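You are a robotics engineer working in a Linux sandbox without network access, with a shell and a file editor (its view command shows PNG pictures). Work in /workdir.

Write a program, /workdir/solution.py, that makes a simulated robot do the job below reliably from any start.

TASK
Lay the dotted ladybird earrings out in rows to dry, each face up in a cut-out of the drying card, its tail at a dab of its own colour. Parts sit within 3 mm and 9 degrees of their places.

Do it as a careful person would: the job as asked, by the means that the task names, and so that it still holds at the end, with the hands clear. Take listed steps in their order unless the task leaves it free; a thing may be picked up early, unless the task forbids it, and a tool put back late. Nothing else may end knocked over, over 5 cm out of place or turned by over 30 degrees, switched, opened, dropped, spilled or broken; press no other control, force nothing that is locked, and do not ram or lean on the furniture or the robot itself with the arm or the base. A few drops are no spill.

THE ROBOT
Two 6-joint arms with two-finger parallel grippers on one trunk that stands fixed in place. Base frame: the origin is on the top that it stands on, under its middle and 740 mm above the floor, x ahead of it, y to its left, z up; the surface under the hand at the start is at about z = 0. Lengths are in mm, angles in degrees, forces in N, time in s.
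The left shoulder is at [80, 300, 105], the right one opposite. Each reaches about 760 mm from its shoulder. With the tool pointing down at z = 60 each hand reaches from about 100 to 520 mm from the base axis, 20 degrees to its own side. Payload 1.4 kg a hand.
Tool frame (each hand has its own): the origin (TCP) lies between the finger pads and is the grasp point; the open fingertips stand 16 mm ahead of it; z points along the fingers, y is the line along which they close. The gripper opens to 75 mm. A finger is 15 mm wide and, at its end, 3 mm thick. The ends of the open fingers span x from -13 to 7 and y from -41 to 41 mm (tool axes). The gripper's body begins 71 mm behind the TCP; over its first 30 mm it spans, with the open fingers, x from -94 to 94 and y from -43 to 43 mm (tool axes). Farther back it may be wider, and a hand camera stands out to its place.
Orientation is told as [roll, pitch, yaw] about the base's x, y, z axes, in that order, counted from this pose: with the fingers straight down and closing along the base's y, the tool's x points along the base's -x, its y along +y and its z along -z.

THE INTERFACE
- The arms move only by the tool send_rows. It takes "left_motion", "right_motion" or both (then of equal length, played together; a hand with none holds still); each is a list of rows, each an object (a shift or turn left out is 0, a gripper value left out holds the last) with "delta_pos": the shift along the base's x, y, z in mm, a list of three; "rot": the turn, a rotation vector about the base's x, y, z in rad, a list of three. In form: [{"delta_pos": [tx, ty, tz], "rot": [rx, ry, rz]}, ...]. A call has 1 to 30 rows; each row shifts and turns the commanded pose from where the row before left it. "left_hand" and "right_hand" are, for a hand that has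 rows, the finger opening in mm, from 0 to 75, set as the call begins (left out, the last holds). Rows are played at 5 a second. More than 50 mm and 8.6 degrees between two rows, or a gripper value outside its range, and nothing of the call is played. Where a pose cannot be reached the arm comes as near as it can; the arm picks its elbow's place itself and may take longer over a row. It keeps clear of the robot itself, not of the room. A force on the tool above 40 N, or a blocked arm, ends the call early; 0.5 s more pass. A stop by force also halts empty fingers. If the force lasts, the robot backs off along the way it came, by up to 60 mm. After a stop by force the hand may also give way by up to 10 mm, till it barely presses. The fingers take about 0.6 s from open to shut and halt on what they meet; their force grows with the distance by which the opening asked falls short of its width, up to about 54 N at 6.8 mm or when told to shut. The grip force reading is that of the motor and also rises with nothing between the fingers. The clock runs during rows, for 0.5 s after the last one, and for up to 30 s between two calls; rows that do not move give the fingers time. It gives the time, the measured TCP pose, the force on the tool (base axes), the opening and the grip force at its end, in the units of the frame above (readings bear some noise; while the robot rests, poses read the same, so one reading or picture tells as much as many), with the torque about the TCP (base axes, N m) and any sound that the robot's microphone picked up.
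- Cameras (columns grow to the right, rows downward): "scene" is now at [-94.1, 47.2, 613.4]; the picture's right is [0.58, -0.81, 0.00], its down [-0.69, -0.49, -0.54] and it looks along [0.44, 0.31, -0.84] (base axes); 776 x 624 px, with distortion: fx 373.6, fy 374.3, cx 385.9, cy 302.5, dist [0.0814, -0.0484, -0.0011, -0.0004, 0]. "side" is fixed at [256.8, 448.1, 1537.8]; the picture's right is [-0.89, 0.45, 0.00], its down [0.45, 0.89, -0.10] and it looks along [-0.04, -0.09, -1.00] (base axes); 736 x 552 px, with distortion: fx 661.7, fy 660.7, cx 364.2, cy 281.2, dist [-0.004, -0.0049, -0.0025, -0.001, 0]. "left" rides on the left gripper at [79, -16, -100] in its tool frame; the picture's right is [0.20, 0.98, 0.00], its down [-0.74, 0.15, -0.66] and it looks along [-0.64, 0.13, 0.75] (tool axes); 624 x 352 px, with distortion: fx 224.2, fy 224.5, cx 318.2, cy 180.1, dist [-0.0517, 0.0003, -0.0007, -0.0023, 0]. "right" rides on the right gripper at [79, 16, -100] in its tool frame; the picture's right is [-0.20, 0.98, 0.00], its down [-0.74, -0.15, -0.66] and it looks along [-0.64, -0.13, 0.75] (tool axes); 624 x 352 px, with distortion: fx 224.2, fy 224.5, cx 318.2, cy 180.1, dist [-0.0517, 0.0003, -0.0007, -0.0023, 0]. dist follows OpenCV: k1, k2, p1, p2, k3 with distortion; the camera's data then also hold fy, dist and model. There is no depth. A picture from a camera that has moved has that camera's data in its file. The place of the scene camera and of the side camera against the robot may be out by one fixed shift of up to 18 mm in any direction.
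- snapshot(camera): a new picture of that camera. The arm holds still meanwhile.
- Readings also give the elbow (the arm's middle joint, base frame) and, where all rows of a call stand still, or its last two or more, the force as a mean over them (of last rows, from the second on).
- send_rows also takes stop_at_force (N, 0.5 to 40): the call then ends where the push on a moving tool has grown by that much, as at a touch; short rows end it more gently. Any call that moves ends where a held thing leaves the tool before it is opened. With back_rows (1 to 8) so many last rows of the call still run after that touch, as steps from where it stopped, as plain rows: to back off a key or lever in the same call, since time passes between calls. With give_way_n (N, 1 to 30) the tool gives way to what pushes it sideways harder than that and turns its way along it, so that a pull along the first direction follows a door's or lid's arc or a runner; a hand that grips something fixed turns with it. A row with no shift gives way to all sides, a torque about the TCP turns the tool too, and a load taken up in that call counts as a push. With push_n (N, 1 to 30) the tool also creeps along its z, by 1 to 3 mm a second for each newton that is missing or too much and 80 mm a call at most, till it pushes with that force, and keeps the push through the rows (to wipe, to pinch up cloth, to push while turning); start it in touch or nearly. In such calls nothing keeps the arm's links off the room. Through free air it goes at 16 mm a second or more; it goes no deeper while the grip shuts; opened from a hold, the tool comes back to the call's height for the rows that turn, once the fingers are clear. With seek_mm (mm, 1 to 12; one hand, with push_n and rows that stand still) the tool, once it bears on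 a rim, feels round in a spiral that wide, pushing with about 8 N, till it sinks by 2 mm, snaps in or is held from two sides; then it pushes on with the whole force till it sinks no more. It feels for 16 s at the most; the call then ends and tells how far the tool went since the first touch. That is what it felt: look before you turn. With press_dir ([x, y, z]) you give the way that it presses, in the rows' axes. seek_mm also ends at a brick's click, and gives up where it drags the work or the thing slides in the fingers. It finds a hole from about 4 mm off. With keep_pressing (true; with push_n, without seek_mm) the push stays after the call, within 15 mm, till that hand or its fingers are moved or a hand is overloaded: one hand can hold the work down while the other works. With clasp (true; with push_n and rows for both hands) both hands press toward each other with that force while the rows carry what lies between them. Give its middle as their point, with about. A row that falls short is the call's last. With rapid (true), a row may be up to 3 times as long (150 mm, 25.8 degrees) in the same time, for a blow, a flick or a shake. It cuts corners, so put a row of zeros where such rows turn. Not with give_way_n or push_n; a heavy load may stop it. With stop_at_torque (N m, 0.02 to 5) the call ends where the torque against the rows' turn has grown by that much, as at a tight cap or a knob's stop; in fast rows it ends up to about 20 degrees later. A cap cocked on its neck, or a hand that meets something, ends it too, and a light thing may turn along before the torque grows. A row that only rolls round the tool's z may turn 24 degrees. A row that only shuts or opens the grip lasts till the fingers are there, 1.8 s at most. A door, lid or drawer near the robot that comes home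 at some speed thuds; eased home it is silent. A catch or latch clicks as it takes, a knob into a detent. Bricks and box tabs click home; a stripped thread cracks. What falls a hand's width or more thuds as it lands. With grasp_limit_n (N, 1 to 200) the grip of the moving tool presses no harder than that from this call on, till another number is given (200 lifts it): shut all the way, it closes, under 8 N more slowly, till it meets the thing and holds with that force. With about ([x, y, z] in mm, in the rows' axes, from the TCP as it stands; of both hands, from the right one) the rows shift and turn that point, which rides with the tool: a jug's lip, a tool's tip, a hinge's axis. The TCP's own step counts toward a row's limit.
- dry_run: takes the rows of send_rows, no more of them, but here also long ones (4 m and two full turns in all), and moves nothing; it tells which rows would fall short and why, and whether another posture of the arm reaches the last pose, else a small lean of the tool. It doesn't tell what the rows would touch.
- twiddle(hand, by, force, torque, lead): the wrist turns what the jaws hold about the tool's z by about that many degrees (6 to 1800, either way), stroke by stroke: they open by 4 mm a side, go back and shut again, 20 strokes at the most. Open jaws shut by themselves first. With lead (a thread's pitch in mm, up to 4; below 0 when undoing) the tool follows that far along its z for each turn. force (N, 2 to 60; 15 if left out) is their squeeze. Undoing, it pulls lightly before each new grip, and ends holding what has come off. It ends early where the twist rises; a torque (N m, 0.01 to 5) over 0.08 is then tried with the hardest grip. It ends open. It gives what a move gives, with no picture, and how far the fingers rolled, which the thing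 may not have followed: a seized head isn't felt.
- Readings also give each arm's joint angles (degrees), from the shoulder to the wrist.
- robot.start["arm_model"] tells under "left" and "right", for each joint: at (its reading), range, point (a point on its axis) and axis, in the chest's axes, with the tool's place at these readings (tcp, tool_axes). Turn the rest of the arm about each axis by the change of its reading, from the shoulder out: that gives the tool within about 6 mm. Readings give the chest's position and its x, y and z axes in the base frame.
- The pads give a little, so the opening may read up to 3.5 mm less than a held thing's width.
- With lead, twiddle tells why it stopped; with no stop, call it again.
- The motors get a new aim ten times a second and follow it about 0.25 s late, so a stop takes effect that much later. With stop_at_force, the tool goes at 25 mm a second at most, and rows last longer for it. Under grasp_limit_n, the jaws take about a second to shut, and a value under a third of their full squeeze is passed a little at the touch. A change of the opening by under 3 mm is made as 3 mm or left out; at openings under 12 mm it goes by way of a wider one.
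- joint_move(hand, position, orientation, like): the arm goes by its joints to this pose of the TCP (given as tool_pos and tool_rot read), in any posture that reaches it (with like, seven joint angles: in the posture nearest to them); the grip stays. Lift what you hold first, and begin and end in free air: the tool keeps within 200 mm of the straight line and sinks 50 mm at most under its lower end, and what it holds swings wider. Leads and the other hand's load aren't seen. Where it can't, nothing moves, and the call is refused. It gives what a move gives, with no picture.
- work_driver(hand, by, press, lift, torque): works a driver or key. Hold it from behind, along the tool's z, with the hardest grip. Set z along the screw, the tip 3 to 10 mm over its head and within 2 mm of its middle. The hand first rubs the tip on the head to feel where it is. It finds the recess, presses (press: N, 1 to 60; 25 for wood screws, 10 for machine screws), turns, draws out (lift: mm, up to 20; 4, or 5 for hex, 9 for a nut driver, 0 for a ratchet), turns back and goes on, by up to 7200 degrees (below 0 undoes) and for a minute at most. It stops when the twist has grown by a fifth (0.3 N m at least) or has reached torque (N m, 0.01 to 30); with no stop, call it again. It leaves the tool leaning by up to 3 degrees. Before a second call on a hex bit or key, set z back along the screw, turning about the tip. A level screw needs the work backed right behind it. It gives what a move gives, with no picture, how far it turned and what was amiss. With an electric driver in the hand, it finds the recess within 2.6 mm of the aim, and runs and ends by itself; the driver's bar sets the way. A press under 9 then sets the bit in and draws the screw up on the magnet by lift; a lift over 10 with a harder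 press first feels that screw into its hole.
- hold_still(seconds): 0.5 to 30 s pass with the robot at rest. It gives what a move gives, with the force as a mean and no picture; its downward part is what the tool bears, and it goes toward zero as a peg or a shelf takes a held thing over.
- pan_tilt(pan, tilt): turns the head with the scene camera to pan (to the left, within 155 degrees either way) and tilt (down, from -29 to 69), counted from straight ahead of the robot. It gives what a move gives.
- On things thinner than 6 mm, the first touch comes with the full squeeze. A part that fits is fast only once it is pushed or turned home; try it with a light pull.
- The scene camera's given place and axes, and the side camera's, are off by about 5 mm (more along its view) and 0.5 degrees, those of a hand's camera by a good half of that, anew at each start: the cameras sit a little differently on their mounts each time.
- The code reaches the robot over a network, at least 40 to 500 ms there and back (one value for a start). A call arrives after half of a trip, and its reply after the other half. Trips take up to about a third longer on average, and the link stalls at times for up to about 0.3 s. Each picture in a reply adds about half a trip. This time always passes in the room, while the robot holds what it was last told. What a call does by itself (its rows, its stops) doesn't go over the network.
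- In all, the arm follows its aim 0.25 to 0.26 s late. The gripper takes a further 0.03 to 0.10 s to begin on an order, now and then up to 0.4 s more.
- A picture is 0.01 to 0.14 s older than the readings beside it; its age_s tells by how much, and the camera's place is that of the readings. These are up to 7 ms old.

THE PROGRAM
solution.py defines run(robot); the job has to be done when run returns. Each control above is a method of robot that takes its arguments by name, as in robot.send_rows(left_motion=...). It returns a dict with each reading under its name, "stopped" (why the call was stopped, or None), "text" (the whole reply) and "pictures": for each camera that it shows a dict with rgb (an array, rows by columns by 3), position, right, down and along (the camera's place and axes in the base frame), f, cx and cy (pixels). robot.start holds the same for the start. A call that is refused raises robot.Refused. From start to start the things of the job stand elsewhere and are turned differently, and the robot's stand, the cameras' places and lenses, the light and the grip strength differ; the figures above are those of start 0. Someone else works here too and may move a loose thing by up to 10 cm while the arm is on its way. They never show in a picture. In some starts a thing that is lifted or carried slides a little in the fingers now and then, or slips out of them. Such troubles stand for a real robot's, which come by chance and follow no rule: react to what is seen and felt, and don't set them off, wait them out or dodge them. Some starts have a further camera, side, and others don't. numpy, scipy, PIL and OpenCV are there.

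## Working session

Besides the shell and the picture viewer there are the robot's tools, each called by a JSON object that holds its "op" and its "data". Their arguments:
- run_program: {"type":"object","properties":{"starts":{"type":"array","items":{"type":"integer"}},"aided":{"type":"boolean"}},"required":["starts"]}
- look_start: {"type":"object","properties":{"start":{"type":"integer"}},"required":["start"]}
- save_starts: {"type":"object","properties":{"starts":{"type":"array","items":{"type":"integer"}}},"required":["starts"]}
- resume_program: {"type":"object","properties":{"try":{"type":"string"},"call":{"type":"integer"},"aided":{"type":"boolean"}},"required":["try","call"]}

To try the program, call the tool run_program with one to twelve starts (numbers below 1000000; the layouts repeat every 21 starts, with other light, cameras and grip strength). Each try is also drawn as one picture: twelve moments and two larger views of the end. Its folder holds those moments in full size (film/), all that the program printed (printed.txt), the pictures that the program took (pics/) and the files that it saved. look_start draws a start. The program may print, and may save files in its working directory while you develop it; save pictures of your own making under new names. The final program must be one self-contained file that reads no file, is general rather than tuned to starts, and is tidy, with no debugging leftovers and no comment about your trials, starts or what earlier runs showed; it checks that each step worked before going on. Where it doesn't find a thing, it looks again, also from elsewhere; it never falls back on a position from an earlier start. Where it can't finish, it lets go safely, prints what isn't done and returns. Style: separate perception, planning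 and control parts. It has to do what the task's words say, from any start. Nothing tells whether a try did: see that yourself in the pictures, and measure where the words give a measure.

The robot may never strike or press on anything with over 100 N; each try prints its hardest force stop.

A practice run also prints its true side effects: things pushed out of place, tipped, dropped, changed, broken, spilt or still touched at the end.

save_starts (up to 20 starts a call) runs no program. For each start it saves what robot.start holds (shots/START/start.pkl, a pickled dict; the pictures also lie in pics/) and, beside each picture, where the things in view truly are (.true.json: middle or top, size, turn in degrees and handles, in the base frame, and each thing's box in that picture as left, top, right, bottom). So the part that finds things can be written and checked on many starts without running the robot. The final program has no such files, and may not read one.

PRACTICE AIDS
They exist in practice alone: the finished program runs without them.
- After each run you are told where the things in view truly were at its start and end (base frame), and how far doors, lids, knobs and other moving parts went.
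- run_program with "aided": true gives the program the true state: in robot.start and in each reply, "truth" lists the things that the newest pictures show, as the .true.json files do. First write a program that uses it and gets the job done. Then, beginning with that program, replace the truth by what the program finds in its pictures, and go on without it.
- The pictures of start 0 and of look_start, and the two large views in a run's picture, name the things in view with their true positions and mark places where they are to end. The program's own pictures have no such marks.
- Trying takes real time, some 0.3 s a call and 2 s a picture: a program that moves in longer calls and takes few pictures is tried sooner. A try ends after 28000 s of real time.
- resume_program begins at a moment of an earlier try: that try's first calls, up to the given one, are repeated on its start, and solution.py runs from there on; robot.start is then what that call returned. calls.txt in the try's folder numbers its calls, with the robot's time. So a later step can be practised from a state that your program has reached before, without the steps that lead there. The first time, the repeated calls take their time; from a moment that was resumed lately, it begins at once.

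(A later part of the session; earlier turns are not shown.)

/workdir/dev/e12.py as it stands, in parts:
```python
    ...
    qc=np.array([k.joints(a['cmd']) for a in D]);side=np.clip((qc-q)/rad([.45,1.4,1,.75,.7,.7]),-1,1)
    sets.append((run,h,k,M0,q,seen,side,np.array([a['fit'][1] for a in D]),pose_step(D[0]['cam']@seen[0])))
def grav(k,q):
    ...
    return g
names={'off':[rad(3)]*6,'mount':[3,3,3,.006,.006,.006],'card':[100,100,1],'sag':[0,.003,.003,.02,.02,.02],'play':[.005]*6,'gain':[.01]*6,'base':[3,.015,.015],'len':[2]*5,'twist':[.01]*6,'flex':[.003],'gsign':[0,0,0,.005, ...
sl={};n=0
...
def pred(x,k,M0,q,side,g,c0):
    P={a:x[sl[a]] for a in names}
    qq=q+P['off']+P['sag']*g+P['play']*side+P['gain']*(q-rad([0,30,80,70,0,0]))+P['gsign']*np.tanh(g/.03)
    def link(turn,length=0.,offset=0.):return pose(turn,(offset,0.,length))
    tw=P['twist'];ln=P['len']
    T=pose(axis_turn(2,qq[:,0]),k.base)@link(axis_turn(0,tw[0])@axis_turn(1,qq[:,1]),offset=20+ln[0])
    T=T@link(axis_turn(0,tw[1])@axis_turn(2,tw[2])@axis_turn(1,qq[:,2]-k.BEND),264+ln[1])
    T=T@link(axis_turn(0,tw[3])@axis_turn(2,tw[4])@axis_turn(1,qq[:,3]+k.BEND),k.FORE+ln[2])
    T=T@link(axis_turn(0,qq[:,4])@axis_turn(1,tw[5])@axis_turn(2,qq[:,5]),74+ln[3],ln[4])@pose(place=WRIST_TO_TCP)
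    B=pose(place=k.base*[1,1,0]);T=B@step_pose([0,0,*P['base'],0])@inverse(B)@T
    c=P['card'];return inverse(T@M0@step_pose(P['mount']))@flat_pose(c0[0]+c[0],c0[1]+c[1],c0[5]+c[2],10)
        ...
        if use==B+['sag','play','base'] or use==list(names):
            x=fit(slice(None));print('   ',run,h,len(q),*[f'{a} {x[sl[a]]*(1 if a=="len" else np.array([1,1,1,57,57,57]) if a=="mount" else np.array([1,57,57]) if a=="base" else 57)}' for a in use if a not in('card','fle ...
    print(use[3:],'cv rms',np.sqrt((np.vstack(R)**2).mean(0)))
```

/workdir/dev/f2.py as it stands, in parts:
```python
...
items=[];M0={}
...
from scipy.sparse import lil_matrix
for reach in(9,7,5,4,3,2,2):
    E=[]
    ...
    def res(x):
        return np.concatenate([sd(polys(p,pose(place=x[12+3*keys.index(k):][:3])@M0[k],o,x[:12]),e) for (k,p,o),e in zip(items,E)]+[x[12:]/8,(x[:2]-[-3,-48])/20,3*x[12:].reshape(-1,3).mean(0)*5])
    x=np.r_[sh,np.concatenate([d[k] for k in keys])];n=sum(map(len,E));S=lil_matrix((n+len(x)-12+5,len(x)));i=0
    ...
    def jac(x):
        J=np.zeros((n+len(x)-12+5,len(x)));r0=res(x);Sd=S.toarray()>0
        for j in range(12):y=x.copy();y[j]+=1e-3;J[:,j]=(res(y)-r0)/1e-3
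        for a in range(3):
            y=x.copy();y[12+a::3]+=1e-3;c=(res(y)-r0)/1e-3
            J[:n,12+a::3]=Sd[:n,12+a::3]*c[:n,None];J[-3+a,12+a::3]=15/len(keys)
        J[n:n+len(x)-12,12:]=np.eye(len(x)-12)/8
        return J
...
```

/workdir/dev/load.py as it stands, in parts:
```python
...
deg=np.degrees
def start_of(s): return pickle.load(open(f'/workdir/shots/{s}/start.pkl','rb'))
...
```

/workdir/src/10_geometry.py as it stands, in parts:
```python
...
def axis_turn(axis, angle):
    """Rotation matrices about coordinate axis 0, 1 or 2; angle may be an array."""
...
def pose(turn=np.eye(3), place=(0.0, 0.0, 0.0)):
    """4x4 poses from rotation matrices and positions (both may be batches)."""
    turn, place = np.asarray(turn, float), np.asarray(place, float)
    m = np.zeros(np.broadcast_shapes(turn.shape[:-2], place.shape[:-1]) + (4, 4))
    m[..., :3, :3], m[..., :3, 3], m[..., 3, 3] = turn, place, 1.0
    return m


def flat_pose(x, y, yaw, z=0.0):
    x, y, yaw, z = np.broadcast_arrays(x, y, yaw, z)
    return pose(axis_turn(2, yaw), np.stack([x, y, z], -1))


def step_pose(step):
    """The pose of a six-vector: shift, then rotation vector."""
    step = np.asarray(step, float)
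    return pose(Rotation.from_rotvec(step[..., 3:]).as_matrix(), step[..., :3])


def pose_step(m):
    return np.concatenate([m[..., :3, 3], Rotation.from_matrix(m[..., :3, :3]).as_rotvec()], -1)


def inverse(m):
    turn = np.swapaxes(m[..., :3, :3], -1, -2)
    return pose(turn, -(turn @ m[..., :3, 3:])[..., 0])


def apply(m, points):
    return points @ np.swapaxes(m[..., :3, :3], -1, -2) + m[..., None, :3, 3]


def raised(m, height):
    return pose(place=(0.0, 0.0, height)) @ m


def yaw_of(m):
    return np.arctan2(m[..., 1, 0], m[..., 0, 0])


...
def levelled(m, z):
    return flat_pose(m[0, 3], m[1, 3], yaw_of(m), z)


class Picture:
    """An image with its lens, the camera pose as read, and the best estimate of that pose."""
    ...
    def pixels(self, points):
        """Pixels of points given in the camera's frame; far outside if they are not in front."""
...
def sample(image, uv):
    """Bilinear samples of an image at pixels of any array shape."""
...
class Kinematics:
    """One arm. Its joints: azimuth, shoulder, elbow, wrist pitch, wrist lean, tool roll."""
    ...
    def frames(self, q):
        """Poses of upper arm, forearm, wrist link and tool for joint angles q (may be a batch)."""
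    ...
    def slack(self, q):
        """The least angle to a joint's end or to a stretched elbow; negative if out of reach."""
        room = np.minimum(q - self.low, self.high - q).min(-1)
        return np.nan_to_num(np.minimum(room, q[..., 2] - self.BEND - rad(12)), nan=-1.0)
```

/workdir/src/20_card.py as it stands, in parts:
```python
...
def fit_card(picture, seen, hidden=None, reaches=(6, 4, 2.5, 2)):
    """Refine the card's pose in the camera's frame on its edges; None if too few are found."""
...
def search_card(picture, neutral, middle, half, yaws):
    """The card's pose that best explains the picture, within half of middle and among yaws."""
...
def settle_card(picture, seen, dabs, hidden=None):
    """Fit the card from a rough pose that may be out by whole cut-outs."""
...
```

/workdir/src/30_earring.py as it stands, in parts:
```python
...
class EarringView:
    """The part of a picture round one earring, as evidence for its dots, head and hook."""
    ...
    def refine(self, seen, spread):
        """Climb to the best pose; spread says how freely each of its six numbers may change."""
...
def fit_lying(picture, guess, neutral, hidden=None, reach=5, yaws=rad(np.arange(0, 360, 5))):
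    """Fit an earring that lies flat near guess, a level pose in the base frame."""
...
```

View /workdir/dev/a.png

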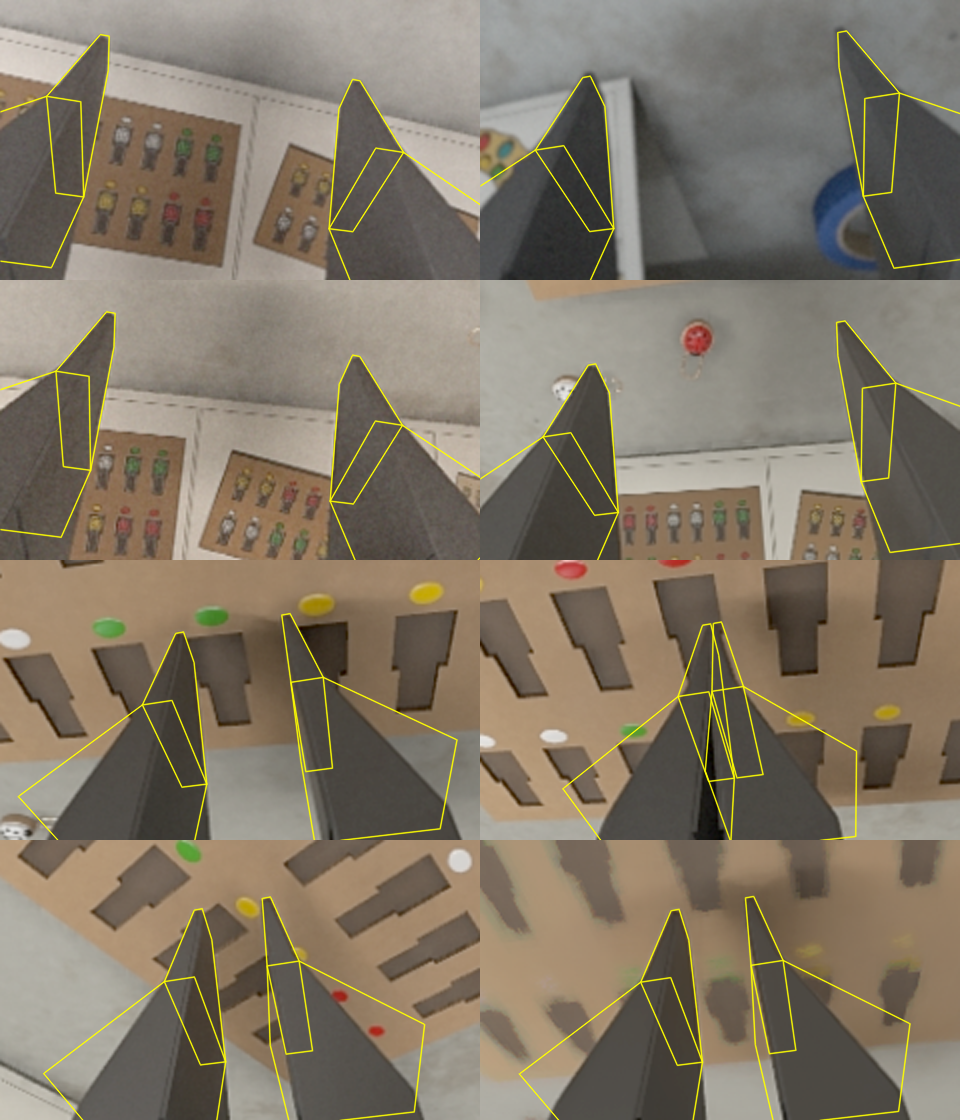

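```bash
cd /workdir; sed -i 's/^sh=np.array.*/sh=np.array([-12,-48, -6.5,-28,-58, 6,-4,-18, 2.5,7,24, 0.3])/; s/(x\[:2\]-\[-3,-48\])/(x[:2]-[-12,-48])/' dev/f2.py; python3 dev/f2.py; python3 - <<'E'
exec(open('/workdir/dev/load.py').read())
for run in('005','006'):
  A=pickle.load(open(f'/workdir/dev/cal_{run}_start15.pkl','rb'))
  for h in('left','right'):
    X=np.array([pose_step(inverse(a['T'])@a['cam'])*[1,1,1,57.3,57.3,57.3] for a in A if a['h']==h])
    if len(X):print(run,h,len(X),X.mean(0),X.std(0))
p=start_of(0)['pictures']['left'];print({k:v for k,v in p.items() if k!='rgb'})
E
```

```text
[ 78.65 -16.32 -99.77  -0.6   -0.49   1.3 ] [0.25 0.28 0.16 0.   0.   0.  ]
9 0.5619412341278123 [-13.36 -35.24  -7.57 -29.75 -43.07   6.25  -2.18 -26.35   2.84  10.52  25.34   0.52]
7 0.3129858105455084 [-17.93 -12.1   -7.48 -32.78 -29.47   5.54   5.24 -56.02   2.19   9.32  24.38   0.54]
5 0.34293032841779025 [-19.06 -15.92  -7.57 -33.87 -23.92   5.44   5.6  -51.82   2.11   9.35  23.97   0.61]
4 0.3390596886661963 [-20.59 -20.41  -7.71 -34.66 -16.99   5.41   5.75 -49.85   2.12   9.61  23.46   0.61]
3 0.3253483696495144 [-19.18 -20.16  -7.5  -33.6  -17.14   5.4    6.01 -48.72   2.21   9.12  23.85   0.57]
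2 0.271986904688003 [-18.36 -20.07  -7.38 -32.99 -17.12   5.41   5.9  -46.81   2.35   8.87  23.95   0.54]
2 0.25702604440734556 [-17.14 -17.64  -7.35 -32.08 -19.44   5.42   5.96 -43.35   2.38   8.48  24.23   0.54]
[2.34 1.43 3.2 ] [ 5.14  4.46 11.92] [-5.14  1.49 -0.81] [1.63 0.42 0.62]
005 right 56 [  79.01   16.56 -100.24  -29.49  -36.18   96.79] [0.17 0.18 0.17 0.04 0.03 0.03]
006 left 36 [ 78.74 -16.54 -99.72 -34.34 -27.92  74.64] [0.26 0.23 0.19 0.05 0.05 0.03]
006 right 36 [  78.7    16.48 -100.23  -29.5   -36.21   96.78] [0.37 0.28 0.18 0.06 0.05 0.04]
{'position': array([320. , 279.2, 217.1]), 'right': array([-0.21,  0.98, -0.01]), 'down': array([0.74, 0.16, 0.65]), 'along': array([ 0.64,  0.13, -0.76]), 'f': 224.2, 'cx': 318.2, 'cy': 180.1, 'fy': 224.5, 'dist': array([-0.05,  0.  , -0.  , -0.  ,  0.  ]), 'model': 'radial', 'age_s': 0.087}
```

View /workdir/dev/a.png

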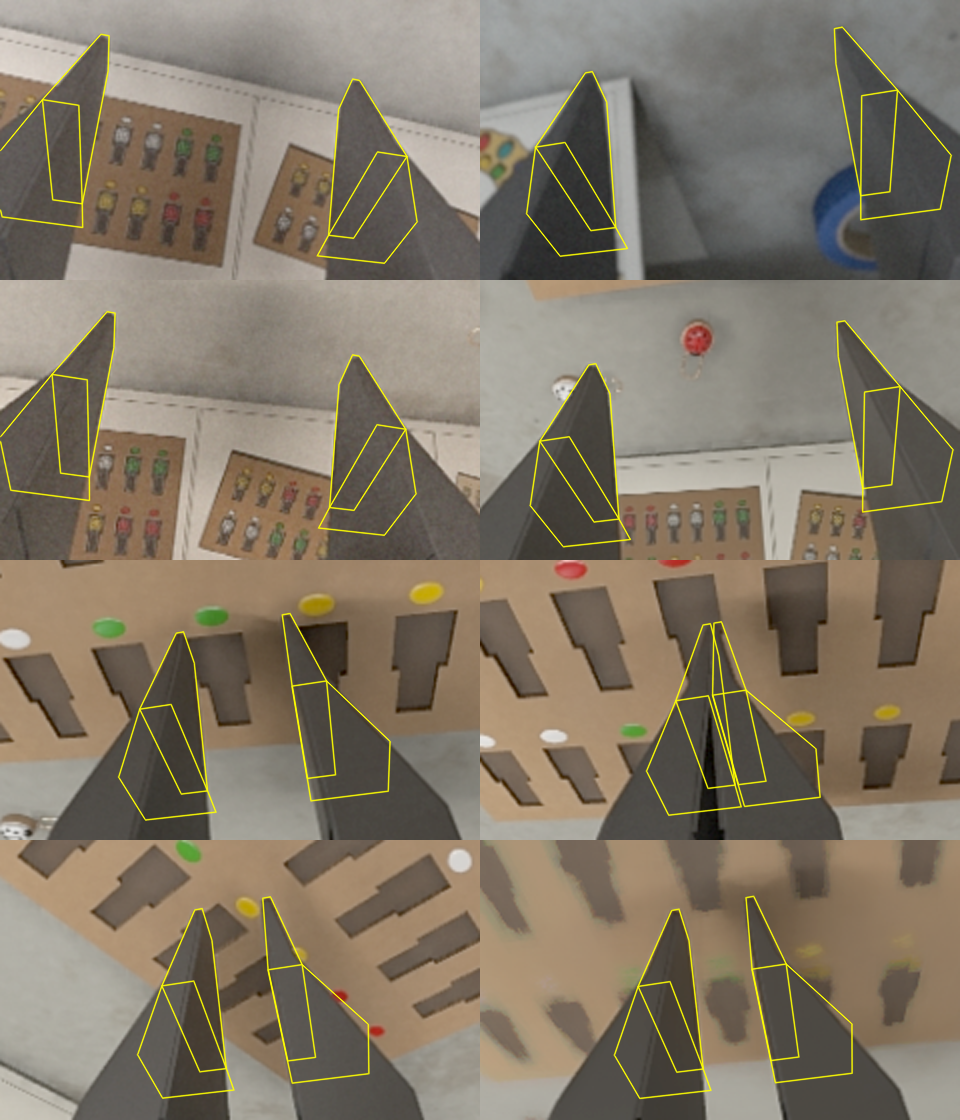

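```bash
cd /workdir; sed -i 's/^sh=np.array.*/sh=np.array([-12,-48, -7,-28,-58, 5.5,6,-6, 2.3,7,22, 0.5])/; s#(x\[:2\]-\[-12,-48\])/20#(x[:2]-[-12,-48])*[1,1]#; s/for j in range(12):y=x.copy()/for j in range(2,12):y=x.copy()/; s/for reach in(9,7,5,4,3,2,2)/for reach in(9,9,7,7,5,4,3,2,2)/' dev/f2.py; python3 dev/f2.py
```

```text
[ 78.65 -16.32 -99.77  -0.6   -0.49   1.3 ] [0.25 0.28 0.16 0.   0.   0.  ]
9 0.2348970828317528 [-12.   -48.    -7.01 -28.45 -34.22   5.86   6.53   5.77   2.44   6.98  22.47   0.52]
9 0.23798947295836115 [-12.   -48.    -6.88 -28.33 -32.31   5.9    6.6    5.5    2.52   7.05  23.04   0.44]
7 0.23377992077064347 [-12.   -48.    -6.76 -28.19 -31.87   5.9    6.59   5.52   2.54   7.07  23.04   0.42]
7 0.24439032793891613 [-12.   -48.    -6.72 -28.19 -31.94   5.89   6.61   5.55   2.54   7.06  23.     0.41]
5 0.2210395924805865 [-12.   -48.    -6.6  -28.04 -31.55   5.87   6.51   6.     2.58   7.13  22.58   0.4 ]
4 0.22101049925727467 [-12.   -48.    -6.5  -27.96 -31.67   5.87   6.52   5.83   2.59   7.14  22.73   0.38]
3 0.21404677455460297 [-12.   -48.    -6.43 -27.9  -31.64   5.86   6.48   5.99   2.62   7.18  22.59   0.37]
2 0.1949320340267795 [-12.   -48.    -6.4  -27.83 -31.51   5.86   6.4    6.14   2.63   7.25  22.44   0.36]
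2 0.2115757739519193 [-12.   -48.    -6.39 -27.8  -30.97   5.85   6.38   6.08   2.64   7.27  22.51   0.35]
[2.36 1.43 2.59] [5.27 4.47 5.95] [-4.93  1.4  -0.1 ] [1.72 0.36 1.27]
```

View /workdir/dev/a.png

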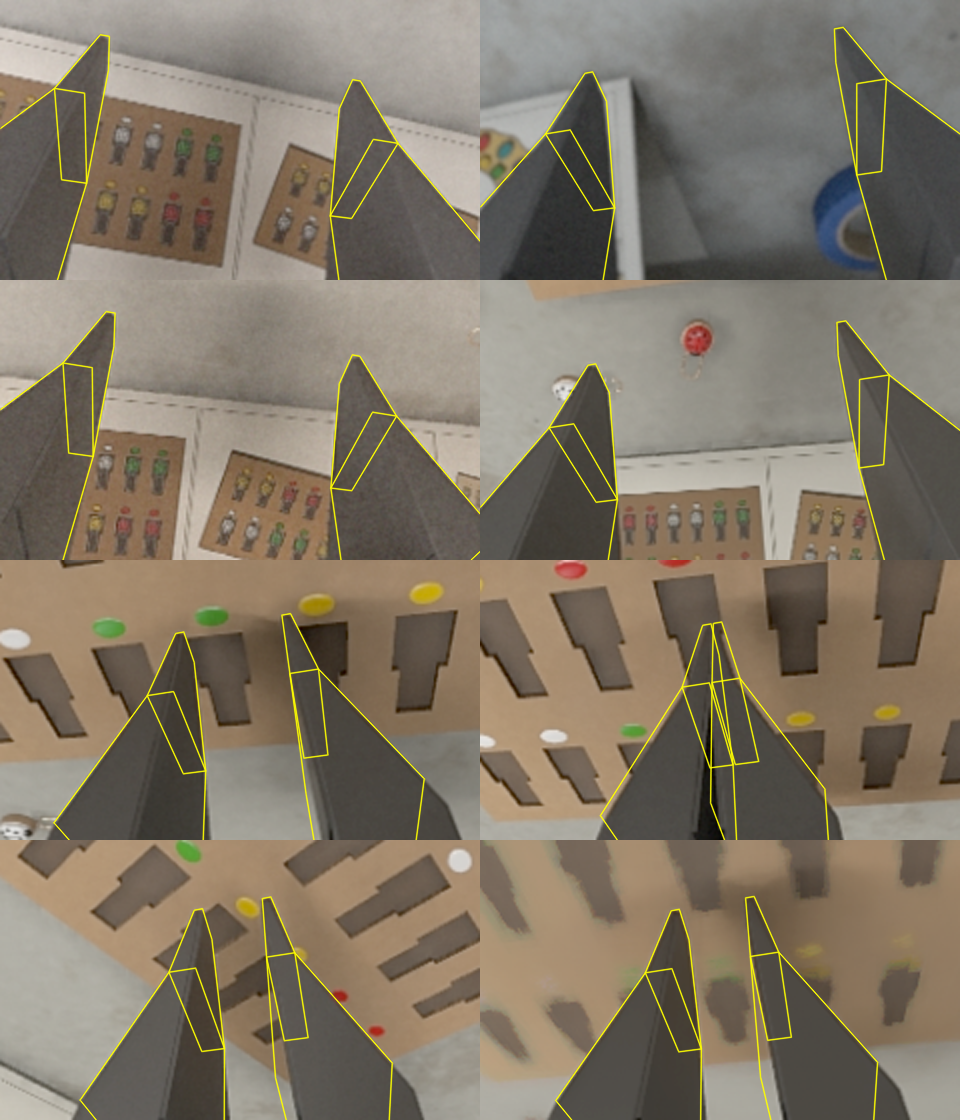

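```bash
cd /workdir; cat > src/15_hand.py <<'E'


# ======================================================================================
# Perception: the hand in its own camera
# ======================================================================================
# Cross-sections of a finger in the tool frame: z, far x, near x, thickness.

FINGER = np.array([(-48.0, -34.0, 6.2, 22.5), (-12.0, -27.8, 6.4, 7.3), (TIP_DEPTH, -6.4, 5.85, 2.6)])
FINGER_GAP = 0.35
TIP = np.array([0.0, 0.0, TIP_DEPTH])


def finger_section(z):
    return [np.interp(z, FINGER[:, 0], column) for column in FINGER.T[1:]]


def hand_cover(mount, opening, margin=1.0):
    """A test of which points, given in the camera's frame, the hand hides."""
    eye, x = mount[:3, 3], np.linspace(7.0, -35.0, 15)

    def hidden(points):
        way = apply(mount, points) - eye
        part = (x - eye[0]) / np.minimum(way[..., :1], -1e-3)
        y, z = np.abs(eye[1] + part * way[..., 1:2]), eye[2] + part * way[..., 2:]
        far, _, thickness = finger_section(z)
        depth = y - opening / 2 - FINGER_GAP
        finger = (z < TIP_DEPTH + margin) & (x > far - margin) & (depth > -margin) & (depth < thickness + margin)
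        body = (z < FINGER[0, 0] + 2) & (y < 65)
        return ((finger | body) & (part < 1)).any(-1)

    return hidden


def finger_outline(opening):
    """Points on the outline of the wide-open fingers, and the way out of the finger at each."""
    z = np.arange(-11.0, 15.1, 1.5)
    far, near, thickness = finger_section(z)
    points, ways = [], []
    for side in (-1, 1):
        inner = side * (opening / 2 + FINGER_GAP)
        points += [np.c_[far, np.full(len(z), inner), z], np.c_[near, inner + side * thickness, z],
                   np.tile((near[-1], inner + side * thickness[-1] / 2, TIP_DEPTH), (4, 1))]
        ways += [np.tile((0, -side, 0), (len(z), 1)), np.tile((0, side, 0), (len(z), 1)),
                 np.tile((0.7, 0, 0.7), (4, 1))]
    return np.vstack(points), np.vstack(ways)


def find_fingertips(pictures, mount, opening):
    """The middle between the fingertips in the camera's frame, from pictures of unlike backgrounds."""
    image = cv2.GaussianBlur(np.percentile([p.rgb.mean(-1) for p in pictures], 75, 0), (0, 0), 0.6)
    points, ways = finger_outline(opening)
    seen = inverse(mount)
    shifts = np.stack(np.meshgrid(*[np.arange(-6.0, 6.1)] * 3), -1).reshape(-1, 3)
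    best = np.zeros(3)
    for step, width in ((1.2, 1.2), (0.3, 0.6), (0.08, 0.6)):
        trials = best + step * shifts
        outer, inner = (sample(image, pictures[0].pixels(apply(seen, points + way) + trials[:, None]))
                        for way in (width * ways, -width * ways))
        best = trials[(outer - inner).sum(1).argmax()]
    return apply(seen, TIP[None])[0] + best
E
cat > src/40_model.py <<'E'


# ======================================================================================
# Perception: where the hands truly are
# ======================================================================================

def read_tool(reading, hand):
    turn = Rotation.from_euler("xyz", reading[hand + "_tool_rot"], degrees=True).as_matrix()
    return pose(turn @ TOOL_DOWN, reading[hand + "_tool_pos"])


class ArmModel:
    """The true poses of one hand and its camera, from the joints as read and as commanded.

    Its numbers: the joints' zero offsets, their wind-up under the motors' pull, their sag
    under the hand's weight, the height and lean of the stand, and the camera's seat.
    """

    OFFSET, WIND_UP, SAG, STAND, SEAT = np.split(np.arange(26), [6, 12, 17, 20])
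    USUAL = np.r_[np.zeros(6), 0.45, 0.075, 0.09, 0.16, 0.12, 0.11,
                  rad([0.0015, 0.0011, 0.0057, 0.0057, 0.0057]), np.zeros(9)]
    SPREAD = np.r_[rad([1, 1, 1, 3, 3, 3]), 0.15, 0.04, 0.04, 0.06, 0.06, 0.06,
                   rad([0.001, 0.001, 0.003, 0.003, 0.003]), 3, rad([0.7, 0.7]), [2.5] * 3, rad([0.25] * 3)]
    HAND_MIDDLE = np.array([-40.0, 0.0, -100.0])

    def __init__(self, start, hand):
        self.kinematics = Kinematics(start, hand)
        self.read_mount = inverse(read_tool(start, hand)) @ Picture(start["pictures"][hand]).read_pose
        self.adopt(self.USUAL)

    def adopt(self, numbers):
        self.numbers = numbers
        self.mount = self.read_mount @ step_pose(numbers[self.SEAT])
        foot = pose(place=self.kinematics.base * (1, 1, 0))
        self.stand = foot @ step_pose(np.r_[0, 0, numbers[self.STAND], 0]) @ inverse(foot)

    def links(self, read, command):
        """The joints' angles behind their springs."""
        return read - self.numbers[self.WIND_UP] * (command - read)

    def levers(self, links):
        """The lever of the hand's weight about each joint but the first."""
        upper, fore, wrist, tool = self.kinematics.frames(links)
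        middle = apply(tool, self.HAND_MIDDLE[None])[..., 0, :]
        centre = apply(tool, -WRIST_TO_TCP[None])[..., 0, :]
        axes = [(frame[..., :3, 3], frame[..., :3, 1]) for frame in (upper, fore, wrist)]
        axes += [(centre, wrist[..., :3, 0]), (centre, tool[..., :3, 2])]
        return np.stack([np.cross(middle - point, axis)[..., 2] for point, axis in axes], -1)

    def true_joints(self, links):
        joints = links + self.numbers[self.OFFSET]
        joints[..., 1:] += self.numbers[self.SAG] * self.levers(links)
        return joints

    def tool(self, links):
        return self.stand @ self.kinematics.tool(self.true_joints(links))

    def solve(self, tool):
        """The links' angles for true tool poses."""
        wanted = self.kinematics.joints(inverse(self.stand) @ tool)
        links = wanted - self.numbers[self.OFFSET]
        for _ in range(2):
            links = links + wanted - self.true_joints(links)
        return links


@dataclass
class CardView:
    model: ArmModel
    read: np.ndarray
    command: np.ndarray
    seen: np.ndarray
    stay: int                 # which of the card's successive places it shows


class Calibration:
    """Fits the arm models and the card's places to all views of the card and the fingertips."""

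    VIEW_NOISE = np.r_[[0.5] * 3, rad([0.1] * 3)]

    def __init__(self, card):
        self.first = np.array([card[0, 3], card[1, 3], yaw_of(card)])
        self.places = [self.first]
        self.views, self.fingertips = [], {}

    @property
    def card(self):
        return flat_pose(*self.places[-1], CARD_TOP)

    def card_moved(self, card):
        self.places.append(np.array([card[0, 3], card[1, 3], yaw_of(card)]))

    def add(self, model, read, command, seen):
        self.views.append(CardView(model, read, command, seen, len(self.places) - 1))

    def misses(self, model, views, places):
        """For each view, the tool's pose as the card tells it against the model's, in noise units."""
        read, command, seen, stay = (np.array([getattr(view, name) for view in views])
                                     for name in ("read", "command", "seen", "stay"))
        told = flat_pose(*places[stay].T, CARD_TOP) @ inverse(model.mount @ seen)
        return pose_step(inverse(model.tool(model.links(read, command))) @ told) / self.VIEW_NOISE

    def fit(self):
        """Refit; returns the root mean square miss of each view, in noise units."""
        models = list({id(view.model): view.model for view in self.views}.values())
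        groups = [[view for view in self.views if view.model is model] for model in models]
        size = len(ArmModel.USUAL)
        place_unit = np.array([15.0, 15.0, rad(0.4)])

        def residuals(x):
            places = np.array(self.places) + x[size * len(models):].reshape(-1, 3) * place_unit
            parts = [(places[0] - self.first) / place_unit, x[:size * len(models)], 1e-3 * x[size * len(models):]]
            for i, (model, views) in enumerate(zip(models, groups)):
                model.adopt(ArmModel.USUAL + ArmModel.SPREAD * x[size * i:size * (i + 1)])
                if model in self.fingertips:
                    parts.append((apply(model.mount, self.fingertips[model][None])[0] - TIP) / 0.25)
                parts.append(self.misses(model, views, places).ravel())
            return np.concatenate(parts)

        x = np.concatenate([(model.numbers - ArmModel.USUAL) / ArmModel.SPREAD for model in models]
                           + [np.zeros(3 * len(self.places))])
        x = least_squares(residuals, x, loss="soft_l1", f_scale=2.0, max_nfev=15, ftol=1e-3).x
        residuals(x)
        self.places = list(np.array(self.places) + x[size * len(models):].reshape(-1, 3) * place_unit)
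        return np.array([np.sqrt(np.mean(self.misses(view.model, [view], np.array(self.places)) ** 2))
                         for view in self.views])
E
cat > dev/t1.py <<'E'
exec(open('/workdir/dev/load.py').read())
st=start_of(15);A=pickle.load(open('/workdir/dev/cal_006_start15.pkl','rb'))
F=pickle.load(open('/workdir/dev/fing.pkl','rb'))
M={h:ArmModel(st,h) for h in('left','right')}
t=time.time();ps=[Picture(p) for p in F['right',75]+F['right',74]];tip=find_fingertips(ps,M['right'].mount,74.6);print(apply(M['right'].mount,tip[None])-TIP,time.time()-t)
sh,d=pickle.load(open('/workdir/dev/fingfit.pkl','rb'))
D=[]
for s in range(23):
  for h in('left','right'):
    a=start_of(s);m=ArmModel(a,h);tip=find_fingertips([Picture(a['pictures'][h])],m.mount,a[h+'_opening']);D.append(apply(m.mount,tip[None])[0]-TIP+d[s,h])
print(np.median(D,0),np.median(abs(np.array(D)),0),abs(np.array(D)).max(0))
A=[a for a in A if a['fit'][2]>.62 and a['fit'][3]>230];y=np.array([(a['cam']@a['fit'][0])[:2,3] for a in A]);A=[a for a,v in zip(A,y) if abs(v-np.median(y,0)).max()<25]
for n in(6,10,14,27):
    M={h:ArmModel(st,h) for h in('left','right')}
    C=Calibration(levelled(A[0]['cam']@A[0]['fit'][0],10));V={h:[] for h in M}
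    for a in A:
        m=M[a['h']];k=m.kinematics;V[a['h']].append(CardView(m,k.joints(a['cam']@inverse(m.read_mount)),k.joints(a['cmd']),a['fit'][0],0))
    for h in M:C.views+=V[h][:n]
    t=time.time();r=C.fit();print(n,time.time()-t,r.mean(),r.max(),C.places)
    for h in M:
        if V[h][n:]:print('  ',np.sqrt((C.misses(M[h],V[h][n:],np.array(C.places))**2).mean(0))*[.5,.5,.5,.1,.1,.1])
        print('  ',(M[h].numbers-ArmModel.USUAL)/ArmModel.SPREAD)
print(deg(M['left'].levers(rad([0,30,80,70,0,0]))/57.3))
E
python3 dev/t1.py
```

```text
[[-1.66 -0.42 -1.57]] 0.17908835411071777
[-0.   -0.06 -0.41] [0.04 0.06 0.41] [0.3  0.2  1.33]
6 0.7407011985778809 0.6996143114213687 0.99773582012461 [array([271.49,  29.64,  -0.01])]
   [0.75 0.67 0.99 0.15 0.16 0.08]
   [ 1.59  0.51  0.06  0.8   0.87  0.08 -0.15  0.17 -0.11 -0.17 -0.23  0.45  0.19  0.12  0.02 -0.44  0.   -0.16 -0.05 -0.81  0.13  1.41  1.6  -0.86 -0.2  -0.25]
   [0.83 0.85 1.16 0.12 0.13 0.09]
   [ 1.26 -0.79  0.86 -0.06  0.55 -0.42 -0.52 -0.25  0.22 -0.05  0.06  0.    0.26  0.07  0.01  0.03  0.   -0.67  0.27 -1.43  0.29 -0.96 -0.2  -0.57 -0.15 -0.27]
10 0.7106692790985107 0.5919370012246494 1.1462493394318227 [array([271.62,  31.65,  -0.  ])]
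   [0.6  0.45 0.67 0.13 0.09 0.08]
   [ 2.01  0.34  0.07  0.92  0.95  0.06 -0.37 -0.26 -0.87 -0.8  -0.26  0.56 -0.63  0.16  0.08 -0.39  0.02 -0.57  0.32 -1.18  0.13  1.2   1.74 -1.06 -0.42 -0.44]
   [0.71 0.58 0.77 0.11 0.14 0.07]
   [ 1.66 -0.87  0.63 -0.03  0.65 -0.46 -0.92  0.09 -0.23 -0.04  0.05 -0.03  0.35 -0.45 -0.35  0.15  0.01 -0.62  0.2  -0.73  0.34 -0.89 -0.17 -0.65 -0.04 -0.19]
14 0.6403546333312988 0.696719982383951 1.7492969055655505 [array([271.31,  31.76,  -0.  ])]
   [0.69 0.49 0.76 0.14 0.1  0.09]
   [ 1.98  0.41  0.35  0.83  0.97  0.06 -0.48 -0.34 -1.18 -0.87 -0.05  0.43 -0.77  0.08 -0.12 -0.36  0.03 -0.29  0.32 -1.24  0.21  1.21  1.58 -1.07 -0.36 -0.4 ]
   [0.68 0.79 0.59 0.09 0.11 0.06]
   [ 1.67 -0.71  0.84 -0.14  0.64 -0.44 -0.87 -0.03 -0.58 -0.45 -0.35  0.05  0.2  -0.19 -0.51  0.11  0.05 -0.32  0.2  -0.86  0.4  -0.77 -0.39 -0.61  0.04 -0.13]
27 0.6989743709564209 0.7767457433383763 2.4821023013217642 [array([271.22,  32.42,  -0.  ])]
   [ 2.14  0.08  0.34  0.89  0.99  0.06 -0.28 -0.17 -1.01 -1.23  0.03  0.32 -0.23  0.05  0.35 -0.4   0.13 -0.79  0.33 -1.33  0.11  1.32  1.55 -1.14 -0.33 -0.35]
   [0.65 1.   0.46 0.08 0.08 0.04]
   [ 1.7  -0.55  0.47 -0.02  0.63 -0.46 -0.84  0.29 -0.24 -1.04 -0.34  0.06  0.15 -0.67 -0.09 -0.24  0.16 -0.92  0.17 -0.93  0.29 -0.68 -0.47 -0.51  0.1  -0.05]
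[378.42 246.43  -4.3    0.    -0.  ]
```

```bash
cd /workdir; ls runs/006_start15; grep -i -n "card" runs/006_start15/*.txt | head -5 | cut -c1-300; sed -e "s/'card':\[100,100,1\]/'card':[.5,.5,.005]/; s/'base':\[3,.015,.015\]/'base':[3,.015,.015],'bxy':[8,8]/; s/step_pose(\[0,0,\*P\['base'\],0\])/step_pose([*P['bxy'],*P['base'],0])/" -e "s/pose_step(D\[0\]\['cam'\]@seen\[0\])/np.array([261,-48,0,0,0,0.] if '005' in run else [282,32,0,0,0,0.])/" -e "s/^for use in(.*/B+=['sag','play']\nfor use in(B,B+['base'],B+['bxy'],B+['base','bxy'],B+['len'],B+['base','len']):/" -e "s/if use==B+.*/if 1:/; s/1 if a==\"len\"/1 if a in(\"len\",\"bxy\")/; s/('card','flex')/('card','flex','sag','play','mount')/" dev/e12.py > dev/e16.py; python3 dev/e16.py 005_start15 006_start15
```

```text
calls.txt
film
film.png
log.pkl
pics
printed.txt
solution.py
    005_start15 right 56 off [ 0.99  1.51 -1.34  0.06  2.54 -1.32]
    006_start15 left 27 off [ 2.87  0.09 -1.67  2.51  2.16  0.51]
    006_start15 right 29 off [ 0.71 -0.81 -0.85 -0.5   2.27 -1.47]
['sag', 'play'] cv rms [0.61 0.71 0.88 0.15 0.11 0.08]
    005_start15 right 56 off [ 0.74  1.53 -1.41  0.18  2.08 -1.54] base [-0.72 -0.31 -0.36]
    006_start15 left 27 off [ 3.34  0.4  -0.34  2.68  2.91  0.32] base [-1.7   0.41 -0.73]
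    006_start15 right 29 off [ 0.52 -0.37 -0.26  0.04  1.94 -1.4 ] base [-2.68  0.1  -0.57]
['sag', 'play', 'base'] cv rms [0.55 0.57 0.59 0.12 0.09 0.06]
    005_start15 right 56 off [ 1.42  1.14 -0.96 -0.    2.53 -0.97] bxy [ 3.56 -0.68]
    006_start15 left 27 off [ 2.49 -0.35 -1.03  2.26  2.15  0.43] bxy [ 5.53 -2.97]
    006_start15 right 29 off [ 1.75 -1.01 -0.26 -0.63  2.28 -1.44] bxy [9.28 0.01]
['sag', 'play', 'bxy'] cv rms [0.63 0.68 0.84 0.14 0.12 0.08]
    005_start15 right 56 off [ 1.28  1.21 -1.05  0.14  1.93 -1.11] base [-0.85 -0.36 -0.5 ] bxy [ 4.62 -1.44]
    006_start15 left 27 off [2.32 0.07 0.42 2.57 2.95 0.18] base [-2.63  0.16 -0.99] bxy [10.29 -1.97]
    006_start15 right 29 off [ 1.79 -0.49  0.37 -0.03  1.93 -1.37] base [-2.91  0.2  -0.66] bxy [11.41  0.02]
['sag', 'play', 'base', 'bxy'] cv rms [0.52 0.54 0.49 0.09 0.08 0.07]
    005_start15 right 56 off [ 0.99  1.2  -1.19  0.14  2.53 -1.33] len [ 0.31 -0.59  0.34  0.08 -0.62]
    006_start15 left 27 off [ 2.88 -0.47 -1.27  2.41  2.14  0.63] len [ 4.97 -2.6  -1.89 -4.   -1.32]
    006_start15 right 29 off [ 0.72 -1.22  0.26  0.01  2.29 -1.52] len [ 5.15 -1.71 -2.33  1.44  0.58]
['sag', 'play', 'len'] cv rms [0.6  0.74 0.84 0.13 0.11 0.08]
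    005_start15 right 56 off [ 0.73  1.26 -1.23  0.21  2.08 -1.55] base [-0.61 -0.28 -0.39] len [ 0.37 -0.53  0.31  0.04 -0.69]
    006_start15 left 27 off [ 3.34 -0.04  0.39  2.55  2.87  0.41] base [-2.01  0.3  -0.78] len [ 4.74 -0.87 -0.69 -3.39 -0.12]
    006_start15 right 29 off [ 0.54 -0.75  0.97  0.14  1.95 -1.46] base [-1.88  0.1  -0.55] len [ 4.91 -1.21 -1.84 -0.38  0.35]
['sag', 'play', 'base', 'len'] cv rms [0.6  0.67 0.54 0.1  0.09 0.06]
```

```bash
cd /workdir; python3 - <<'E'
import re
f='src/40_model.py';s=open(f).read()
s=s.replace('''np.split(np.arange(26), [6, 12, 17, 20])''','''np.split(np.arange(28), [6, 12, 17, 22])''')
s=s.replace('''0.0057, 0.0057]), np.zeros(9)]''','''0.0057, 0.0057]), np.zeros(11)]''')
s=s.replace('''    SPREAD = np.r_[rad([1, 1, 1, 3, 3, 3]), 0.15, 0.04, 0.04, 0.06, 0.06, 0.06,
                   rad([0.001, 0.001, 0.003, 0.003, 0.003]), 3, rad([0.7, 0.7]), [2.5] * 3, rad([0.25] * 3)]''','''    SPREAD = np.r_[rad([2, 1, 1, 3, 3, 3]), 0.15, 0.04, 0.04, 0.06, 0.06, 0.06,
                   rad([0.001, 0.001, 0.003, 0.003, 0.003]), 3, 3, 3, rad([0.7, 0.7]),
                   [2.5] * 3, rad([0.25] * 3)]''')
s=s.replace("np.r_[0, 0, numbers[self.STAND], 0]","np.r_[numbers[self.STAND], 0]").replace("the height and lean of the stand","the place and lean of the stand")
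open(f,'w').write(s)
E
cat > src/60_control.py <<'E'


# ======================================================================================
# Control
# ======================================================================================

class Halted(Exception):
    """A move ended early."""


class Arm:
    """Moves one arm to true poses, making up for the friction in its joints.

    A joint follows its command only once that is ahead by more than its lag; with the command
    midway between the two lags it rests without creeping.
    """

    LAG = rad(np.array([[-0.68, -1.9, -1.05, -0.85, -0.9, -0.75], [0.68, 1.3, 1.05, 0.85, 0.9, 0.75]]))
    SCATTER = rad(np.array([0.08, 0.13, 0.1, 0.07, 0.07, 0.07]))
    ROW_SHIFT, ROW_TURN = 45.0, rad(8)

    def __init__(self, robot, hand):
        self.robot, self.hand = robot, hand
        self.model = ArmModel(robot.start, hand)
        self.kinematics = self.model.kinematics
        self.lag = self.LAG.copy()
        self.note(robot.start)
        self.command = self.read

    def note(self, reply):
        self.read = self.kinematics.joints(read_tool(reply, self.hand))
        self.opening = reply[self.hand + "_opening"]

    @property
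    def links(self):
        return self.model.links(self.read, self.command)

    @property
    def tool(self):
        return self.model.tool(self.links)

    def look(self):
        """A picture from the hand's camera, with its true pose."""
        picture = Picture(self.robot.snapshot(camera=self.hand)["pictures"][self.hand])
        self.read = self.kinematics.joints(picture.read_pose @ inverse(self.model.read_mount))
        picture.pose = self.tool @ self.model.mount
        return picture

    def hidden(self, margin=1.0):
        return hand_cover(self.model.mount, self.opening, margin)

    def rows(self, commands):
        """Rows that lead through these joint commands, and the command after each."""
        rows, after, last = [], [], self.command
        for command in commands:
            ends = self.kinematics.tool(np.array([last, command]))
            step = pose_step(inverse(ends[0]) @ ends[1])
            count = int(max(np.linalg.norm(step[:3]) / self.ROW_SHIFT, np.linalg.norm(step[3:]) / self.ROW_TURN)) + 1
            between = np.linspace(last, command, count + 1)
            tools = self.kinematics.tool(between)
            for a, b in zip(tools, tools[1:]):
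                rows.append({"delta_pos": (b - a)[:3, 3].tolist(),
                             "rot": pose_step(b @ inverse(a))[3:].tolist()})
            after += list(between[1:])
            last = command
        return rows, after

    def play(self, commands, opening=None, **options):
        if opening is not None:
            options[self.hand + "_hand"] = float(opening)
        rows, after = self.rows(commands)
        for first in range(0, len(rows), 30):
            reply = self.robot.send_rows(**{self.hand + "_motion": rows[first:first + 30]}, **options)
            self.command = after[first:first + 30][-1]
            self.note(reply)
            LOG.append(("move", self.hand, self.command, reply))
            if reply["stopped"]:
                raise Halted(reply["stopped"])

    def follow(self, path, opening=None, rest=3):
        """Go through these link angles, one a row, and come to rest at the last."""
        path = np.atleast_2d(path)
        start, middle = self.links, self.lag.mean(0)
        steps = np.diff(np.vstack([start, path]), axis=0)
        ways = np.where(np.abs(steps) > rad(0.01), np.sign(steps), 0)
        commands = path + middle + ways * (self.lag[1] - middle)
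        self.play([*commands, *[commands[-1]] * rest, path[-1] + middle], opening)
        for side, way in enumerate((-1, 1)):
            shown = np.clip(commands[-1] - self.links, self.LAG[side] - rad(0.8), self.LAG[side] + rad(0.8))
            self.lag[side] += 0.7 * (ways[-1] == way) * (shown - self.lag[side])

    def line(self, tool, step=12.0):
        """Link angles along a straight line from here to a true tool pose."""
        start = self.tool
        way = pose_step(inverse(start) @ tool)
        count = int(max(np.linalg.norm(way[:3]) / step, np.linalg.norm(way[3:]) / rad(0.4 * step))) + 1
        return self.model.solve(start @ step_pose(np.arange(1, count + 1)[:, None] / count * way))

    def miss(self, links, grip, goal):
        """The shift and turn, in the goal's axes, by which the frame grip of the tool misses its goal."""
        return pose_step(inverse(goal) @ self.model.tool(links) @ grip)

    def fine_step(self, grip, goal, tolerance):
        """The step of those joints that promise to bring the miss down farthest."""
        trials = self.links + np.vstack([np.zeros(6), 1e-4 * np.eye(6)])
        misses = self.miss(trials, grip, goal) / tolerance
        effects = (misses[1:] - misses[0]).T / 1e-4
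        scatter = ((effects * self.SCATTER) ** 2).sum(0)
        best = (np.inf, None)
        for code in range(1, 64):
            used = (code >> np.arange(6)) & 1 > 0
            step = np.zeros(6)
            step[used] = np.linalg.lstsq(effects[:, used], -misses[0], rcond=None)[0]
            cost = ((misses[0] + effects @ step) ** 2).sum() + scatter[used].sum()
            best = min(best, (cost, step), key=lambda entry: entry[0])
        return best[1]

    def settle(self, grip, goal, tolerance, tries=8):
        """Bring the frame grip of the tool to its goal in small steps; whether that worked."""
        for attempt in range(tries + 1):
            LOG.append(("settle", self.hand, attempt, self.miss(self.links, grip, goal), self.lag.copy()))
            if np.all(np.abs(self.miss(self.links, grip, goal)) <= tolerance):
                return True
            if attempt < tries:
                step = self.fine_step(grip, goal, tolerance)
                before = self.links
                self.follow(self.links + step, rest=2)
                LOG.append(("fine", self.hand, step, self.links - before))
        return False

    def set_fingers(self, opening, **options):
        self.play([self.command] * 3, opening, **options)
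E
cat > dev/build.sh <<'E'
#!/bin/bash
# usage: build.sh [extra files]  -> solution.py
cd /workdir; cat src/[0-8]*.py "$@" > solution.py; python3 -m py_compile solution.py && wc -l solution.py
E
chmod +x dev/build.sh
cat > dev/x_common.py <<'E'


import pickle, time
LOG = []
np.set_printoptions(suppress=True, linewidth=190, precision=2)
deg = np.degrees
PATTERN = np.array([0,0,1,1,2,2,3,3,2,2,3,3,0,0,1,1])

def jline(arm, q):
    a = arm.links; T = arm.kinematics.tool(np.array([a, q])); s = pose_step(inverse(T[0]) @ T[1])
    n = int(max(np.linalg.norm(s[:3]) / 35, np.linalg.norm(s[3:]) / rad(6), abs(q - a).max() / rad(6))) + 1
    return np.linspace(a, q, n + 1)[1:]

def goto(arm, T, opening=None):
    arm.follow(jline(arm, arm.model.solve(T)), opening)

def snap(arm, tag):
    p = arm.look(); LOG.append(("snap", arm.hand, tag, p.rgb.astype(np.uint8), p.focal, p.centre, p.dist, p.read_pose, p.pose, arm.tool, arm.model.mount, arm.opening, arm.read, arm.command)); return p

def truth(robot, cam="scene"):
    return robot.snapshot(camera=cam)["truth"]

def grip_of(turn, pitch, height, roll=0.0, along=0.0):
    R = axis_turn(2, turn) @ axis_turn(0, roll) @ axis_turn(1, pitch) @ TOOL_DOWN
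    low = 6.2 * abs(np.sin(pitch)) + 10 * abs(np.sin(roll))
    return pose(R, np.array([along, 0, height + low]) - R @ TIP)

def calibrate(robot, arm, card, n=10, seed=0):
    rng = np.random.default_rng(seed); cal = Calibration(card); pics = []
    d = card[:2, 3] - arm.kinematics.base[:2]; az = np.arctan2(d[1], d[0]); P = []
    while len(P) < n:
        yaw = az + rad(rng.uniform(-85, 85)); at = card[:2, 3] + rng.uniform(-50, 50, 2) - 20 * d / np.linalg.norm(d)
        T = pose(axis_turn(2, yaw) @ Rotation.from_rotvec(np.r_[rad(rng.uniform(-20, 20, 2)), 0]).as_matrix() @ TOOL_DOWN, np.r_[at, rng.uniform(70, 130)])
        q = arm.model.solve(T)
        if arm.kinematics.slack(q) > rad(8): P.append((q[5], T))
    for _, T in sorted(P, key=lambda e: e[0]):
        goto(arm, T); p = snap(arm, "cal"); pics.append(p)
        c = card if len(cal.views) >= 3 else search_card(p, np.array([130, 126, 115.]), card[:2, 3], np.array([45, 45]), yaw_of(card) + rad(np.arange(-8, 9, 2)))
        f = settle_card(p, inverse(p.pose) @ c, PATTERN, arm.hidden(3))
        if f and f.share > .6 and f.count > 150:
            cal.add(arm.model, arm.read, arm.command, f.seen)
            if len(cal.views) >= 3: r = cal.fit(); card = cal.card
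    cal.fingertips[arm.model] = find_fingertips(pics, arm.model.mount, arm.opening)
    print("tips", apply(arm.model.mount, cal.fingertips[arm.model][None]) - TIP)
    print("cal", cal.fit(), cal.places, (arm.model.numbers - ArmModel.USUAL) / ArmModel.SPREAD)
    LOG.append(("cal", arm.hand, arm.model.numbers, cal.places))
    return cal

def card_now(arm, p, card):
    f = fit_card(p, inverse(p.pose) @ card, arm.hidden(2), (8, 6, 4, 2.5, 2))
    return f
E
cat > dev/x1.py <<'E'

def work(robot):
    arm = Arm(robot, "right"); N = np.array([130, 126, 115.])
    things = truth(robot) + robot.start["truth"]
    c = [t for t in things if "card" in t["name"]][0]
    tcard = flat_pose(*c["centre"][:2], rad(c["yaw"] + 90), CARD_TOP)
    goto(arm, pose(TOOL_DOWN, (330, -230, 130)))
    cal = calibrate(robot, arm, tcard)
    card = cal.card; W = card @ inverse(tcard)
    jobs = [((258, -254, -127), 0, 0.5, 0), ((345, -260, -121), 1, 2.0, 0), ((238, -339, -70), 12, 3.5, 0), ((395, -128, -111), 13, 2.0, -20)]
    for (x, y, yaw), slot, h, pitch in jobs:
        ear = W @ flat_pose(x, y, rad(yaw + 90)) @ pose(place=(-11, 0, 0))
        G = grip_of(0, rad(pitch), h)
        goto(arm, raised(ear @ G, 45), 32)
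        p = snap(arm, "pre"); f = fit_lying(p, ear, N, arm.hidden(), 8)
        e = p.pose @ f.seen; print("pre", pose_step(inverse(ear) @ e) * [1, 1, 1, 57, 57, 57], f.dots, f.head, f.hook); ear = e
        arm.follow(arm.line(raised(ear @ G, 3)))
        ok = arm.settle(inverse(G), ear, np.r_[.8, 1.0, .4, rad([2, 2, 2])])
        p = snap(arm, "down"); f = fit_lying(p, ear, N, arm.hidden(), 3, rad([-4, 0, 4]))
        print("down", ok, pose_step(inverse(ear) @ p.pose @ f.seen) * [1, 1, 1, 57, 57, 57], f.dots, f.head, f.hook)
        arm.set_fingers(0); p = snap(arm, "shut"); print("shut", arm.opening, arm.miss(arm.links, inverse(G), ear)[:3])
        arm.follow(arm.line(raised(arm.tool, 40))); p = snap(arm, "up")
        v = EarringView(p, inverse(arm.model.mount) @ inverse(G), N, arm.hidden(.3))
        f = v.refine(inverse(arm.model.mount) @ inverse(G), (3, 1, .3, rad(1), rad(1), rad(8)))
        held = arm.model.mount @ f.seen
        print("up", arm.opening, pose_step(G @ held) * [1, 1, 1, 57, 57, 57], f.dots, f.head, f.hook)
        goal = lambda card: card @ pose(place=SLOT_TAILS[slot] + (12, 0, max(0.8 - h, -2.0)))
        goto(arm, raised(goal(card) @ inverse(held), 25)); p = snap(arm, "over")
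        f = card_now(arm, p, card); local = p.pose @ f.seen; print("over", f.share, pose_step(inverse(card) @ local) * [1, 1, 1, 57, 57, 57])
        tol = np.r_[.35, .35, .6, rad([2, 2, .7])]
        arm.follow(arm.line(raised(goal(local) @ inverse(held), 5)))
        arm.settle(held, raised(goal(local), 4), tol * [2, 2, 2, 1, 1, 1])
        p = snap(arm, "near"); f = card_now(arm, p, local); print("near", f.share, pose_step(inverse(local) @ p.pose @ f.seen) * [1, 1, 1, 57, 57, 57]); local = p.pose @ f.seen
        ok = arm.settle(held, goal(local), tol)
        p = snap(arm, "at"); f = card_now(arm, p, local); local = p.pose @ f.seen; print("at", ok, f.share, arm.miss(arm.links, held, goal(local)) * [1, 1, 1, 57, 57, 57])
        arm.set_fingers(26); snap(arm, "open")
        arm.follow(arm.line(raised(arm.tool, 35))); snap(arm, "left")

def run(robot):
    try:
        work(robot)
    finally:
        pickle.dump(LOG, open("log.pkl", "wb"))
E
dev/build.sh dev/x_common.py dev/x1.py
```

```text
969 solution.py
```

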